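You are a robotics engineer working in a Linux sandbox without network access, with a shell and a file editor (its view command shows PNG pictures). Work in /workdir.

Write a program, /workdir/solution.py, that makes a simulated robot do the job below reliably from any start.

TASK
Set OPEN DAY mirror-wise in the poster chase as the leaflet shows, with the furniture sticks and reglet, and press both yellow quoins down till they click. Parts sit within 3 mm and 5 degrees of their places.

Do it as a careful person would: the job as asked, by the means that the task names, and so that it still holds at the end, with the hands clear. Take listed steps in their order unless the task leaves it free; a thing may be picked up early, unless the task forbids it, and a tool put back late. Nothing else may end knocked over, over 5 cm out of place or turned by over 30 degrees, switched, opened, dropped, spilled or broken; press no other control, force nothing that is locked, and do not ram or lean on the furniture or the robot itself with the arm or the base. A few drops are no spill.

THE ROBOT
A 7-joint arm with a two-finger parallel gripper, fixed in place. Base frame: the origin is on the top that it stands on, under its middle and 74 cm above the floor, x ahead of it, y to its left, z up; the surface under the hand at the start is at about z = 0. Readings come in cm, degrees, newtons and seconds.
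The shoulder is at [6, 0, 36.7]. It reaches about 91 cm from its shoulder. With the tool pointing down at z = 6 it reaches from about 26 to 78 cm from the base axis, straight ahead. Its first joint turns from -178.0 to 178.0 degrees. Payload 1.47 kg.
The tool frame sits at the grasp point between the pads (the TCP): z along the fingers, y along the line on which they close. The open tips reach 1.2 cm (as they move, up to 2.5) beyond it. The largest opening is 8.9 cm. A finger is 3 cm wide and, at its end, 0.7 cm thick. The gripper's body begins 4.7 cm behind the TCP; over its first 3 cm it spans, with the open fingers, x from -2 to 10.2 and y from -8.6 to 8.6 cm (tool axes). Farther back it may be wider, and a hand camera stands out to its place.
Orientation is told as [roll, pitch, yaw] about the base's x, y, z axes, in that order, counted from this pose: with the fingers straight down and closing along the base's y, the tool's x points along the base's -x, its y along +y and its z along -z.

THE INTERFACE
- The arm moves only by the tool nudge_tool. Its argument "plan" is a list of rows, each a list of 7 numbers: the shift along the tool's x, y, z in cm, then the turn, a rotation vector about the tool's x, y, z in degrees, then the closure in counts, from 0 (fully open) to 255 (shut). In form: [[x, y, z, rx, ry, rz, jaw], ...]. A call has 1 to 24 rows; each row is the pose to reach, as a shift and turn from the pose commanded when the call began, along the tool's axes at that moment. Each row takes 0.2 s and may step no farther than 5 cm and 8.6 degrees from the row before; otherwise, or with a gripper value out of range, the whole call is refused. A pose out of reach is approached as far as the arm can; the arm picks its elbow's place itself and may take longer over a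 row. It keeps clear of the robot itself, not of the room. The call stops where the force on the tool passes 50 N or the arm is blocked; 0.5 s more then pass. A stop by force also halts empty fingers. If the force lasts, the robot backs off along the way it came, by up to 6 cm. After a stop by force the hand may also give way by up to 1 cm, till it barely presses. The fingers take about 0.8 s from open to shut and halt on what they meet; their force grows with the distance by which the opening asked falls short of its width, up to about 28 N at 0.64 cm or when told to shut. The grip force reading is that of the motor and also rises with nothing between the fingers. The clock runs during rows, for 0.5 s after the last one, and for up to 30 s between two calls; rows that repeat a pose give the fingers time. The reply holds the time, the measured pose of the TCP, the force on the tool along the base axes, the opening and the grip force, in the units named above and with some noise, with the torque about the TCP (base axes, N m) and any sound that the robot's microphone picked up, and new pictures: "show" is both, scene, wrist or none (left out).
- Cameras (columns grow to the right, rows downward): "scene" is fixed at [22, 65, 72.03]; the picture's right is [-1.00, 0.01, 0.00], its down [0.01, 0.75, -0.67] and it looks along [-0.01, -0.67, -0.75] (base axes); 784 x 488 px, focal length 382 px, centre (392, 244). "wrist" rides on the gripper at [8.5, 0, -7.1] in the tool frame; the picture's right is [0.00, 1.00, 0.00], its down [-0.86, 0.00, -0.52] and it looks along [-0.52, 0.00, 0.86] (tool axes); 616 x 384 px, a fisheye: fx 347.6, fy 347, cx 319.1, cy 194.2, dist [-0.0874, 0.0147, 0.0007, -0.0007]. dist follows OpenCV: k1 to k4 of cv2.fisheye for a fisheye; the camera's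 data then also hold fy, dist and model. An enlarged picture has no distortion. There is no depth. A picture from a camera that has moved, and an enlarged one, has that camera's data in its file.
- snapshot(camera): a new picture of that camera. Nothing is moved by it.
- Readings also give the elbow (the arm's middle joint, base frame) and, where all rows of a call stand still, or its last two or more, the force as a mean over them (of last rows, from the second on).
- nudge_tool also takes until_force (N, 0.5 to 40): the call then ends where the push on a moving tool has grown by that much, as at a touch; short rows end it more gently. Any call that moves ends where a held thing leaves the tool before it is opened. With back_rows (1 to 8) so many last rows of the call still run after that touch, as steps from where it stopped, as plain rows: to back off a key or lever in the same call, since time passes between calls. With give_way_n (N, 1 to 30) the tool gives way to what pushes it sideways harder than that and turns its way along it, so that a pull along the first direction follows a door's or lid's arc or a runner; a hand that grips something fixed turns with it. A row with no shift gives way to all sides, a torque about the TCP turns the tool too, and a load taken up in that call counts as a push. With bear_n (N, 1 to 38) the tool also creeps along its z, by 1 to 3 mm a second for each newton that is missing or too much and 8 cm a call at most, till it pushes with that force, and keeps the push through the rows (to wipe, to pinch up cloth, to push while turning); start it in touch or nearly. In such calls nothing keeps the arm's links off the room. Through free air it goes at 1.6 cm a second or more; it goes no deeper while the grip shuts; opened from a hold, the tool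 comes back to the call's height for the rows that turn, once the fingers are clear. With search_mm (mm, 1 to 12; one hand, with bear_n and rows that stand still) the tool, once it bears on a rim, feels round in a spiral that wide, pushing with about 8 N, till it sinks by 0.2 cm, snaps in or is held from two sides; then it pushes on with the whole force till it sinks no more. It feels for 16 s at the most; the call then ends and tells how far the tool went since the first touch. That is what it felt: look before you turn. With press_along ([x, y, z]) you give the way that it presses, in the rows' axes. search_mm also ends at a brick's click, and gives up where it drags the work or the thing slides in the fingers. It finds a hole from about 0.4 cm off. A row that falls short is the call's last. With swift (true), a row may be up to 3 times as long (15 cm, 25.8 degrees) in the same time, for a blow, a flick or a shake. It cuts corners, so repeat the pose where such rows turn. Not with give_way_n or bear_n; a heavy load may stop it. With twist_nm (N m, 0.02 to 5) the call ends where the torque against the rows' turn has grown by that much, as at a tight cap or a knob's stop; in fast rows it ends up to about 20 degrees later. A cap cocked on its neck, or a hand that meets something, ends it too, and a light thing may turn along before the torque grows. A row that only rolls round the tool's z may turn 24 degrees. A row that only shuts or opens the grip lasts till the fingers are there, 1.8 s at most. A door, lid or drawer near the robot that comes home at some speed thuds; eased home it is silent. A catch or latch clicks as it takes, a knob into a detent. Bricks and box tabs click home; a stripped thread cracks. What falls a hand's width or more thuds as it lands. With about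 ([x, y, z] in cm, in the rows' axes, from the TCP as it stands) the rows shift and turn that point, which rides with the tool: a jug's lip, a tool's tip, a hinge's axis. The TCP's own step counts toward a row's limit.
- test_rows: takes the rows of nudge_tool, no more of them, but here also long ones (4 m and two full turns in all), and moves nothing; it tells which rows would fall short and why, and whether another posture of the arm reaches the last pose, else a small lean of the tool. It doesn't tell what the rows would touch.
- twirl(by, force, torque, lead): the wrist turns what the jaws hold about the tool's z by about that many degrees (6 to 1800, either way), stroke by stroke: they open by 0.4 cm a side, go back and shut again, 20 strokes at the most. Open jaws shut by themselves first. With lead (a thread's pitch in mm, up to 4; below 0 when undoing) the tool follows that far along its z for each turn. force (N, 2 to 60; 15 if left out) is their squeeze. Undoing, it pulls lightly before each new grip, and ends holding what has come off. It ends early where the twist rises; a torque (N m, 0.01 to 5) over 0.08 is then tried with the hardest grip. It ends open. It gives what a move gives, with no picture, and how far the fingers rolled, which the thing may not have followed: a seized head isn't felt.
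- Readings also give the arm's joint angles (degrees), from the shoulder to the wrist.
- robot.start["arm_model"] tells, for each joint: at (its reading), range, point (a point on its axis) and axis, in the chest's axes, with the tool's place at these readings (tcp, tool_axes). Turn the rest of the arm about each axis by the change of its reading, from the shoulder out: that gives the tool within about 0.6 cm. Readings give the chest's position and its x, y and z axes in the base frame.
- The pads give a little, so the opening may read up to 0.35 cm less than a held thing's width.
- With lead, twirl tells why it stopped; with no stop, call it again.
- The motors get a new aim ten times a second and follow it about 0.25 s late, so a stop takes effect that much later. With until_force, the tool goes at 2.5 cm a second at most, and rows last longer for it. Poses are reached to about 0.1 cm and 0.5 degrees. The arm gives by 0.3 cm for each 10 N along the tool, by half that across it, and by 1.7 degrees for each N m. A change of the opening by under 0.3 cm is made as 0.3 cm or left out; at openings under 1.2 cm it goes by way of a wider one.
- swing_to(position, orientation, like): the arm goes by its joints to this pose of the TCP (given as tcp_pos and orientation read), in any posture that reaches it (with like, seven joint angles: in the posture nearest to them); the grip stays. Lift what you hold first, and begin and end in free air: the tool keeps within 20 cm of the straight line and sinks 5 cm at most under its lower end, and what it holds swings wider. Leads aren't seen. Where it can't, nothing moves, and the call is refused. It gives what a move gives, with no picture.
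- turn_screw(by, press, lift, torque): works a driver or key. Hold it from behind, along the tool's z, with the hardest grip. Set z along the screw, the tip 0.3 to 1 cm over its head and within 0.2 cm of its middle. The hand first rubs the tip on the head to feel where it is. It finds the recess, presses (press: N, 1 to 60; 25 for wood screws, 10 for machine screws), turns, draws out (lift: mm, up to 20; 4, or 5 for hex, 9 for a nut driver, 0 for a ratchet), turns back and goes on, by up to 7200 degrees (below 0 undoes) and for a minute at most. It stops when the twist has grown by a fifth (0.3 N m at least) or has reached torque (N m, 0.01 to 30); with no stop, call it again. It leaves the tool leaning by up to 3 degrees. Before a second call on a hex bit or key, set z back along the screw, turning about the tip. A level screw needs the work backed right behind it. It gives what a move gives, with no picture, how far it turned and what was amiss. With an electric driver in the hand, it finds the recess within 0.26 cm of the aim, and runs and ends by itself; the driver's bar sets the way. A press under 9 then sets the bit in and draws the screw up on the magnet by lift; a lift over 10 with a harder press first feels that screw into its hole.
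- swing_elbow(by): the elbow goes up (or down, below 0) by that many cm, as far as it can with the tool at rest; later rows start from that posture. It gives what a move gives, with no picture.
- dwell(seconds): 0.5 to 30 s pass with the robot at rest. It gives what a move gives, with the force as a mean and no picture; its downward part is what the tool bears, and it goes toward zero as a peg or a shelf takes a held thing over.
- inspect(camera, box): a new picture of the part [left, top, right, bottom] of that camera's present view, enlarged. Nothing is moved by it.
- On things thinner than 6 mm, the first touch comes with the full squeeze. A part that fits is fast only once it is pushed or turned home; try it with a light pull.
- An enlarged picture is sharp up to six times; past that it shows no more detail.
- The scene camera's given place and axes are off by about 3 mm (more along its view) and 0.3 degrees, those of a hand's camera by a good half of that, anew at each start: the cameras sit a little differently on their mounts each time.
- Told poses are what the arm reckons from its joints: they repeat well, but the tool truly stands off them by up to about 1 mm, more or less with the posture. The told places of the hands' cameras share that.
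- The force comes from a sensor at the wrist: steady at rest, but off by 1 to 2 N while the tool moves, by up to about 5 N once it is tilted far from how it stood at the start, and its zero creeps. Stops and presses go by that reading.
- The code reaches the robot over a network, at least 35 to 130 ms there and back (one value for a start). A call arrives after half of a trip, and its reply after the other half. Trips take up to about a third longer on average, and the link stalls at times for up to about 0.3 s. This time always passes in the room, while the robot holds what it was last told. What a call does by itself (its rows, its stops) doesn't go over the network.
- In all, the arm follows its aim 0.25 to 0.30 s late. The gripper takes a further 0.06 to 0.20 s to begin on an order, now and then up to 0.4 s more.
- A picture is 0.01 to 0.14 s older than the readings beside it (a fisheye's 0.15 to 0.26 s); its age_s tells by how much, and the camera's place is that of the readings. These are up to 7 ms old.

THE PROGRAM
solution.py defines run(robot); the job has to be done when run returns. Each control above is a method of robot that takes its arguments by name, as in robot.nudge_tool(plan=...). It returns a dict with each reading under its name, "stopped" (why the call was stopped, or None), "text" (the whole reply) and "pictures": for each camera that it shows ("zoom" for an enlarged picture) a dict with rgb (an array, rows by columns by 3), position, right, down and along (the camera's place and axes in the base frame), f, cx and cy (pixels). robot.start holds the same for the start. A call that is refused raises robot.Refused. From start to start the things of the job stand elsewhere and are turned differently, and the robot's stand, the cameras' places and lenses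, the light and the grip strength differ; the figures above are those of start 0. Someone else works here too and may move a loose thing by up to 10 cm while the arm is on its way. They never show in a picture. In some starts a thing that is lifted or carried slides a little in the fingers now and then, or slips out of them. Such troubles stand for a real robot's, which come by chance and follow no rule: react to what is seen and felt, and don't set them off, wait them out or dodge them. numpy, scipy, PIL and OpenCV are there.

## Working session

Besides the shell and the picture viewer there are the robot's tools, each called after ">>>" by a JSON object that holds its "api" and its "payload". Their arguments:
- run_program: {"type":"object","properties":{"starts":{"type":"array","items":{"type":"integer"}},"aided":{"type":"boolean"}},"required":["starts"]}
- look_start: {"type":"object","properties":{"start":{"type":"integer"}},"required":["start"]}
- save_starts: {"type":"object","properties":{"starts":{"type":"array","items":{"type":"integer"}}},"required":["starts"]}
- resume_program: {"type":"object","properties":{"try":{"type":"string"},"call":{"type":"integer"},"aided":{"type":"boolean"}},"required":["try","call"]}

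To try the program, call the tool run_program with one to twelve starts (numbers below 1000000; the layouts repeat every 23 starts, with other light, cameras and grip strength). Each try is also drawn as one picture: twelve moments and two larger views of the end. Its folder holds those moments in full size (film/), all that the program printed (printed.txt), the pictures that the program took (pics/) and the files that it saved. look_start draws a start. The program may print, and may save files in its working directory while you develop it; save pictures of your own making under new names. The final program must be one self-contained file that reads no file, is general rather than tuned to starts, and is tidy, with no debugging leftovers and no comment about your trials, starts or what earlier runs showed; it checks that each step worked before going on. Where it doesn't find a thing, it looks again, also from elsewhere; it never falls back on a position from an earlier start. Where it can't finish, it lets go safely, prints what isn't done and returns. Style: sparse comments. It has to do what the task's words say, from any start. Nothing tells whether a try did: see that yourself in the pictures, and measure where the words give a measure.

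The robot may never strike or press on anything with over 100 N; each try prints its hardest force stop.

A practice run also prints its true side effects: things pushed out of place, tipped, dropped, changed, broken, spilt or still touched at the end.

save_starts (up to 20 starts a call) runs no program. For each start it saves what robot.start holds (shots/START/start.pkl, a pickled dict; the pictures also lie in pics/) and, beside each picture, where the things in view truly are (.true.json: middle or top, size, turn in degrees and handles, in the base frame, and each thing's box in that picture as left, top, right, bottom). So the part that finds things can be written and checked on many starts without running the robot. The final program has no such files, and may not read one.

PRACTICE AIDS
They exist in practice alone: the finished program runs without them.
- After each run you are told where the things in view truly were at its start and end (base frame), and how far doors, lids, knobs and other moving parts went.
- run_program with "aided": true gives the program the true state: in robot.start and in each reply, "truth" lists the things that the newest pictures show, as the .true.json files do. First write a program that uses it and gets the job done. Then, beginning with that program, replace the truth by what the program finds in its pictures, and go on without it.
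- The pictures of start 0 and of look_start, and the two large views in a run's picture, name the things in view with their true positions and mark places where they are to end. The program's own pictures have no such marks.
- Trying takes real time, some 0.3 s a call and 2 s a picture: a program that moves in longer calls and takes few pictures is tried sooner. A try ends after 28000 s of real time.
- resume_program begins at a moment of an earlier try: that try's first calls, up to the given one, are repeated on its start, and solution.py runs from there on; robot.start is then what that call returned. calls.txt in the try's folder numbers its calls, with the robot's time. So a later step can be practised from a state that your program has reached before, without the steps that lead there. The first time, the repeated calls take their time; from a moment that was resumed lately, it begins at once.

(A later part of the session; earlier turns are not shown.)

View /workdir/my/a.png

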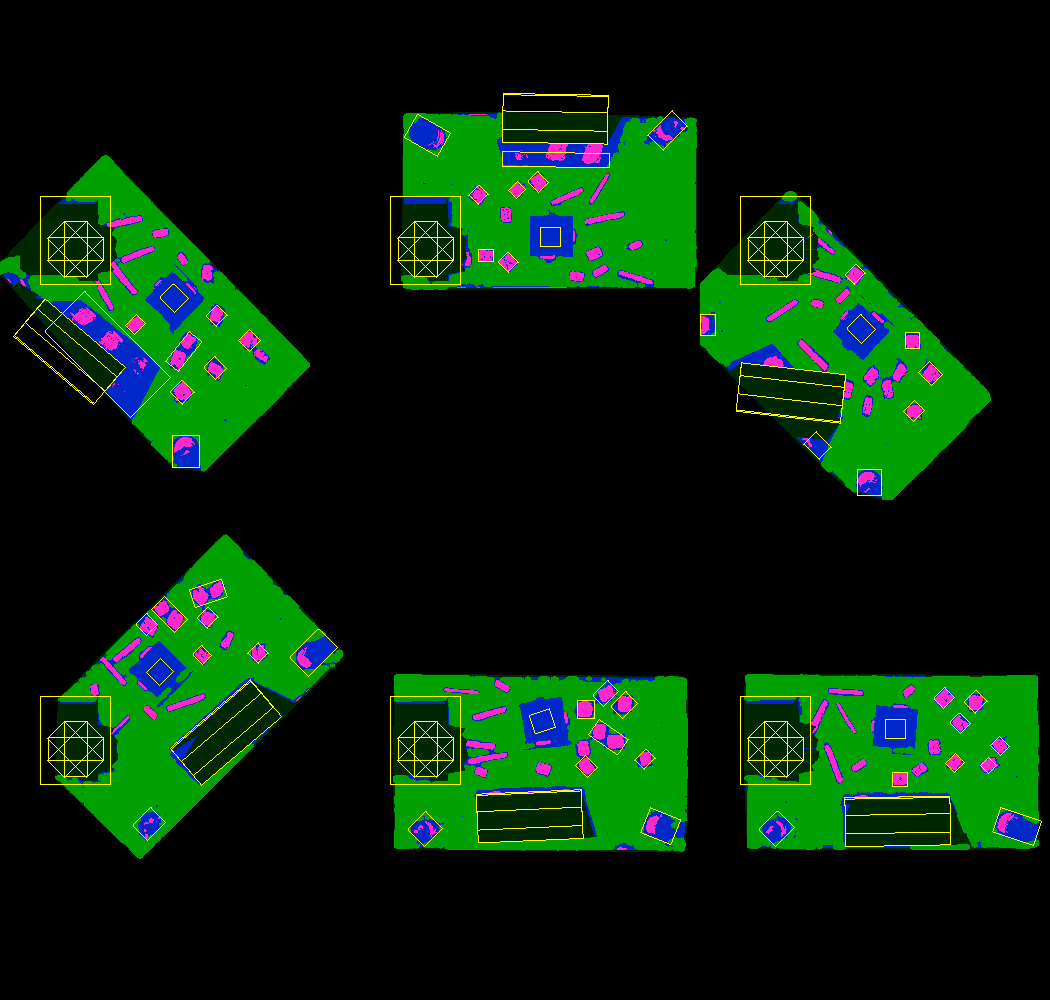

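```bash
cd /workdir && ls -la . src runs my | head -120
```

```text
.:
total 68
drwxr-xr-x  8 agent agent 4096 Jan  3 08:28 .
drwxr-xr-x 22 root  root  4096 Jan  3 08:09 ..
-rw-r--r--  1 agent agent 1938 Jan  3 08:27 glyphs.py
-rw-r--r--  1 agent agent 3240 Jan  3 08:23 m2.py
-rw-r--r--  1 agent agent 1138 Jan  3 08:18 meas.py
-rw-r--r--  1 agent agent  533 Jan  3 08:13 mont.py
drwxr-xr-x  2 agent agent 4096 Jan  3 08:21 my
-rw-r--r--  1 agent agent  749 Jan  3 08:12 ov.py
drwxr-xr-x  2 agent agent 4096 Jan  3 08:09 pics
drwxr-xr-x 14 agent agent 4096 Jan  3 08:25 runs
drwxr-xr-x 24 agent agent 4096 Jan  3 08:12 shots
-rw-r--r--  1 agent agent 3174 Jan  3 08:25 solution.py
drwxr-xr-x  2 agent agent 4096 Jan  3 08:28 src
drwxr-xr-x  3 agent agent 4096 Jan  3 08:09 start0
-rw-r--r--  1 agent agent 1110 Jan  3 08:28 t_survey.py
-rw-r--r--  1 agent agent 2542 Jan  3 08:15 xlib.py

my:
total 17392
drwxr-xr-x 2 agent agent    4096 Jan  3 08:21 .
drwxr-xr-x 8 agent agent    4096 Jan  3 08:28 ..
-rw-r--r-- 1 agent agent   41604 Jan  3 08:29 a.png
-rw-r--r-- 1 agent agent  785326 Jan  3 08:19 b.png
-rw-r--r-- 1 agent agent  802133 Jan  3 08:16 c.png
-rw-r--r-- 1 agent agent     192 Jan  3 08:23 cal7.npy
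-rw-r--r-- 1 agent agent 1067259 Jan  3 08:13 ch.png
-rw-r--r-- 1 agent agent 2531412 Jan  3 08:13 leaf.png
-rw-r--r-- 1 agent agent 3195826 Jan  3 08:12 ov0.png
-rw-r--r-- 1 agent agent 3492543 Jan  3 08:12 ov1.png
-rw-r--r-- 1 agent agent 3508091 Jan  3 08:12 ov2.png
-rw-r--r-- 1 agent agent 2351143 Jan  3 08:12 ov3.png

runs:
total 56
drwxr-xr-x 14 agent agent 4096 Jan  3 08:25 .
drwxr-xr-x  8 agent agent 4096 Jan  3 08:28 ..
drwxr-xr-x  3 agent agent 4096 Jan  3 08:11 002_start1
drwxr-xr-x  4 agent agent 4096 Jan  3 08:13 004_start7
drwxr-xr-x  4 agent agent 4096 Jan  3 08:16 005_start7
drwxr-xr-x  4 agent agent 4096 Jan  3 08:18 006_start7
drwxr-xr-x  4 agent agent 4096 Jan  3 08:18 007_start7
drwxr-xr-x  4 agent agent 4096 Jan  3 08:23 008_start7
drwxr-xr-x  4 agent agent 4096 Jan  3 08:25 009_start13
drwxr-xr-x  4 agent agent 4096 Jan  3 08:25 009_start17
drwxr-xr-x  4 agent agent 4096 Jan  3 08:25 009_start18
drwxr-xr-x  4 agent agent 4096 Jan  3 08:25 009_start2
drwxr-xr-x  4 agent agent 4096 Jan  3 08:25 009_start20
drwxr-xr-x  4 agent agent 4096 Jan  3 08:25 009_start5

src:
total 44
drwxr-xr-x 2 agent agent  4096 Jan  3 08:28 .
drwxr-xr-x 8 agent agent  4096 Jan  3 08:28 ..
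-rw-r--r-- 1 agent agent 10704 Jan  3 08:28 1_model.py
-rw-r--r-- 1 agent agent 22694 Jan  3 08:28 2_vision.py
```

```bash
cd /workdir && cat src/1_model.py
```

```text
"""Sets OPEN DAY mirror-wise in the poster chase and locks it with the two quoins.

Lengths are in cm, angles in degrees, poses are 4 x 4 matrices.
"""
import itertools
from dataclasses import dataclass

import cv2
import numpy as np
from numpy.linalg import inv, norm
from scipy.spatial import ConvexHull
from scipy.spatial.transform import Rotation

# The chase's frame: origin under its middle, y toward HEAD, x toward the short quoin.
INNER = (8.25, 7.85)
OUTER = (10.45, 10.05)
FLOOR, RIM = 0.4, 2.0
RED_MARKS = ((-4.4, 1.4, -8.7, -8.2), (8.6, 9.1, -2.1, 2.1))

LEAFLET_WIDTH, LEAFLET_HEIGHT, LEAFLET_LEAN = 42.0, 29.7, 27.0
LETTER_DEPTH, LETTER_HEIGHT, RELIEF = 5.1, 2.3, 0.25

# Each block's width and its raised glyph as seen from above, in tenths of a mm.
GLYPHS = {
    'O': (3.71, '20,-239 58,-230 88,-213 114,-190 136,-161 152,-124 164,-82 171,-28 171,28 164,82 152,124 136,161 '
                '114,190 88,213 58,230 20,239 -20,239 -58,230 -88,213 -114,190 -136,161 -152,124 -164,82 -171,28 '
                '-171,-28 -164,-82 -152,-124 -136,-161 -114,-190 -88,-213 -58,-230 -20,-239 | -13,-163 -47,-149 '
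                '-76,-116 -94,-65 -100,0 -94,65 -76,116 -47,149 -13,163 13,163 47,149 76,116 94,65 100,0 94,-65 '
                '76,-116 47,-149 13,-163'),
    'P': (3.21, '144,-238 144,238 -27,239 -70,230 -96,215 -113,200 -132,171 -146,112 -146,74 -140,29 -128,-1 '
                '-102,-38 -62,-63 -32,-70 73,-70 73,-238 | -61,37 -71,71 -69,116 -58,138 -38,156 -17,162 73,162 '
                '73,8 -21,8 -43,17'),
    'E': (2.91, '130,-237 130,238 -121,238 -121,161 63,161 63,41 -106,41 -106,-35 63,-35 63,-162 -130,-162 '
                '-130,-237'),
    'N': (3.60, '164,-237 164,237 77,237 -96,-124 -96,237 -164,237 -164,-237 -73,-237 96,119 96,-237'),
    'D': (4.21, '-38,-232 10,-238 195,-238 195,238 10,238 -39,231 -76,218 -111,199 -139,176 -164,142 -182,101 '
                '-192,60 -196,0 -192,-60 -182,-101 -164,-142 -139,-176 -111,-199 -76,-218 | -46,-141 -69,-119 '
                '-89,-86 -103,-24 -103,24 -89,86 -69,119 -46,141 -20,155 20,162 104,162 104,-162 20,-162 -20,-155'),
    'A': (4.71, '-220,-237 -130,-237 -86,-116 86,-116 130,-237 220,-237 56,238 -56,238 | -64,-38 0,161 64,-38'),
    'Y': (4.51, '-47,-237 47,-237 47,-42 208,238 113,238 0,42 -113,238 -208,238 -47,-42'),
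    'B': (3.41, '-66,-234 -38,-238 154,-238 154,238 -40,238 -68,230 -92,218 -121,187 -136,135 -131,75 -110,36 '
                '-78,12 -119,-8 -140,-32 -152,-60 -156,-116 -152,-150 -135,-186 -96,-222 | -59,82 -62,116 -56,140 '
                '-44,155 -12,165 82,165 82,46 -14,46 -48,62 | -80,-122 -82,-82 -73,-56 -57,-40 -23,-30 82,-30 '
                '82,-166 -21,-166 -46,-161 -68,-146'),
    'V': (4.01, '40,-237 183,237 103,237 0,-148 -103,237 -183,237 -40,-237'),
}


class Trouble(Exception):
    """A step did not work and has to be looked at and tried again."""


def shift(x=0.0, y=0.0, z=0.0):
    pose = np.eye(4)
    pose[:3, 3] = x, y, z
    return pose


def turn(axis, angle):
    i, j = {'x': (1, 2), 'y': (2, 0), 'z': (0, 1)}[axis]
    c, s = np.cos(np.radians(angle)), np.sin(np.radians(angle))
    pose = np.eye(4)
    pose[i, i], pose[i, j], pose[j, i], pose[j, j] = c, -s, s, c
    return pose


def twist(six):
    pose = shift(*six[:3])
    pose[:3, :3] = cv2.Rodrigues(np.radians(np.asarray(six[3:], float)))[0]
    return pose


def untwist(pose):
    return np.r_[pose[:3, 3], Rotation.from_matrix(pose[:3, :3]).as_rotvec(degrees=True)]


def apply(pose, points):
    return np.asarray(points, float) @ pose[:3, :3].T + pose[:3, 3]


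def unit(v):
    return v / (norm(v, axis=-1, keepdims=True) + 1e-12)


def wrap(angle):
    return (angle + 180.0) % 360.0 - 180.0


def bearing(v):
    return np.degrees(np.arctan2(v[1], v[0]))


def tilt(pose):
    return np.degrees(np.arccos(np.clip(pose[2, 2], -1, 1)))


def apart(a, b):
    return norm(a[:2, 3] - b[:2, 3])


def at_height(points, z):
    points = np.asarray(points, float)
    return np.concatenate([points[..., :2], np.full(points.shape[:-1] + (1,), float(z))], -1)


def pointing(heading, lean=0.0, roll=0.0):
    """The tool pointing down with its camera toward heading; lean tips the fingers that way."""
    return turn('z', heading) @ turn('x', 180) @ turn('y', lean) @ turn('x', roll)


@dataclass
class Box:
    pose: np.ndarray
    half: np.ndarray

    @classmethod
    def between(cls, low, high, frame=np.eye(4)):
        low, high = np.array(low, float), np.array(high, float)
        return cls(frame @ shift(*(low + high) / 2), abs(high - low) / 2)

    def corners(self):
        return apply(self.pose, np.array(list(itertools.product((-1, 1), repeat=3))) * self.half)

    def skin(self, spacing):
        axes = [np.linspace(-h, h, int(np.ceil(2 * h / spacing)) + 1) for h in self.half]
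        grid = np.array(list(itertools.product(*axes)))
        return apply(self.pose, grid[(abs(grid) > self.half - 1e-6).any(1)])

    def local(self, points):
        return (points - self.pose[:3, 3]) @ self.pose[:3, :3]

    def distance(self, points):
        d = abs(self.local(points)) - self.half
        return norm(np.maximum(d, 0), axis=-1) + np.minimum(d.max(-1), 0)

    def hides(self, eye, points):
        start = self.local(eye)
        ray = self.local(points) - start + 1e-9
        a, b = (-self.half - start) / ray, (self.half - start) / ray
        enter, leave = np.minimum(a, b).max(-1), np.maximum(a, b).min(-1)
        return (enter < leave) & (leave > 0) & (enter < 1 - 0.15 / norm(ray, axis=-1))


class Shape:
    """A convex part, centred, with z up as it stands in the forme and x along its line."""

    def __init__(self, name, kind, colour, size, corners=None, glyph=()):
        self.name, self.kind, self.colour, self.glyph = name, kind, colour, glyph
        self.size = np.array(size, float)
        self.corners = Box(np.eye(4), self.size / 2).corners() if corners is None else np.array(corners)
        self.top = self.corners[:, 2].max()
        self.radius = norm(self.size) / 2
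        self.alike = [np.eye(4)]
        if kind != 'letter' or name in 'ON':
            self.alike.append(turn('z', 180))
        if kind == 'stick':
            rolls = range(0, 360, 90 if size[1] == size[2] else 180)
            self.alike = [a @ turn('x', roll) for a in self.alike for roll in rolls]

        hull = ConvexHull(self.corners)
        rows = []
        for i, j in itertools.combinations(range(len(hull.simplices)), 2):
            shared = np.intersect1d(hull.simplices[i], hull.simplices[j])
            faces = hull.equations[[i, j], :3]
            if len(shared) == 2 and faces[0] @ faces[1] < 0.9999:
                a, b = self.corners[shared]
                rows += [(p, unit(b - a), *faces) for p in along(a, b)]
        self.edges = np.array(rows).transpose(1, 0, 2)
        rows = [(p, unit(b - a)) for loop in glyph for a, b in zip(loop, np.roll(loop, -1, 0)) for p in along(a, b)]
        self.strokes = np.array(rows).reshape(-1, 2, 3).transpose(1, 0, 2)

    def resting(self, attitude, x, y, ground=0.0):
        return shift(x, y, ground + abs(attitude[2, :3]) @ self.size / 2) @ attitude

    def usual_rests(self):
        return [turn('x', 90), np.eye(4)] if self.kind == 'quoin' else [np.eye(4)]

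    def tumbled_rests(self):
        if self.kind == 'letter':
            return [turn('x', 90), turn('x', -90), turn('y', 90), turn('y', -90), turn('x', 180)]
        if self.kind == 'quoin':
            return [turn('x', 180)]
        return [turn('x', 90)] if self.size[1] != self.size[2] else []


def along(a, b, most=18):
    length = norm(b - a)
    count = min(most, int(np.ceil(length / 0.28))) if length > 0.2 else 0
    inset = min(0.2, length / 2)
    return [a + unit(b - a) * s for s in np.linspace(inset, length - inset, count)]


def letter_shape(name):
    width, text = GLYPHS[name]
    half = np.array([width, LETTER_DEPTH, LETTER_HEIGHT]) / 2
    loops = [np.array([pair.split(',') for pair in loop.split()], float) / 100 for loop in text.split('|')]
    body = Box.between(-half, half - [0, 0, RELIEF]).corners()
    return Shape(name, 'letter', 'wood', 2 * half, body, [at_height(loop, half[2]) for loop in loops])


def quoin_shape(name, length):
    rings = ((-1.05, 0.22), (-0.15, 0.0), (0.98, 0.0), (1.05, 0.07))
    corners = [(sx * (length / 2 - inset), sy * (0.65 - inset), z)
               for z, inset in rings for sx in (-1, 1) for sy in (-1, 1)]
    return Shape(name, 'quoin', 'yellow', (length, 1.3, 2.1), corners)


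SHAPES = {shape.name: shape for shape in [
    *map(letter_shape, GLYPHS),
    Shape('short stick', 'stick', 'wood', (13.5, 1.6, 1.6)),
    Shape('long stick', 'stick', 'wood', (15.6, 1.6, 1.6)),
    Shape('reglet', 'stick', 'red', (13.5, 0.8, 1.6)),
    quoin_shape('long quoin', 5.8),
    quoin_shape('short quoin', 4.2),
]}


@dataclass(eq=False)
class Part:
    shape: Shape
    pose: np.ndarray

    def box(self):
        return Box(self.pose, self.shape.size / 2)


def chase_walls(chase):
    (a, b), (c, d) = INNER, OUTER
    spans = ((-c, -d, -a, d), (a, -d, c, d), (-c, -d, c, -b), (-c, b, c, d),
             (-5.0, -b, -4.5, -7.07), (1.5, -b, 2.0, -7.07), (7.47, -2.7, a, -2.2), (7.47, 2.2, a, 2.7))
    return [Box.between((x0, y0, 0), (x1, y1, RIM), chase) for x0, y0, x1, y1 in spans]


def leaflet_boxes(leaflet):
    """The leaning board and its stand; the frame lies at the board's foot with y to the back."""
    half = LEAFLET_WIDTH / 2
    return [Box.between((-half, 0, 0), (half, 1, LEAFLET_HEIGHT), leaflet @ turn('x', -LEAFLET_LEAN)),
            Box.between((-half, 7, 0), (half, 19.5, 13), leaflet),
            Box.between((-half, 0.5, 0), (half, 19.5, 1), leaflet)]


ROBOT_STAND = [Box.between((-14, -14, 7), (14, 21, 10))] + [
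    Box.between((-11, -4.6, 0), (11, 4.6, 7), turn('z', a)) for a in (0, 45, 90, 135)]

OPENINGS = (0.0, 0.79, 1.69, 3.28, 5.08, 6.8, 8.89)
WIDE = OPENINGS[-1]
FINGER, FINGER_HALF_WIDTH = 0.7, 1.5


def jaw_counts(opening):
    return int(round(np.interp(opening, OPENINGS, (255, 230, 205, 160, 110, 60, 0))))


def tip_reach(opening):
    """How far the fingertips stand beyond the TCP."""
    return float(np.interp(opening, OPENINGS, (2.44, 2.49, 2.51, 2.47, 2.28, 1.93, 1.22)))


def finger_boxes(opening, hand=np.eye(4)):
    """Blade, rib and knuckle of each finger."""
    y, tip = opening / 2, tip_reach(opening)
    spans = ((FINGER_HALF_WIDTH, FINGER, 0, 4.0), (0.9, 1.35, 0.8, 4.0), (1.4, 2.0, 4.0, 5.5), (1.4, 4.2, 5.3, 7.0))
    return [Box.between((-x, side * y, tip - back), (x, side * (y + thick), tip - front), hand)
            for side in (-1, 1) for x, thick, front, back in spans]
```

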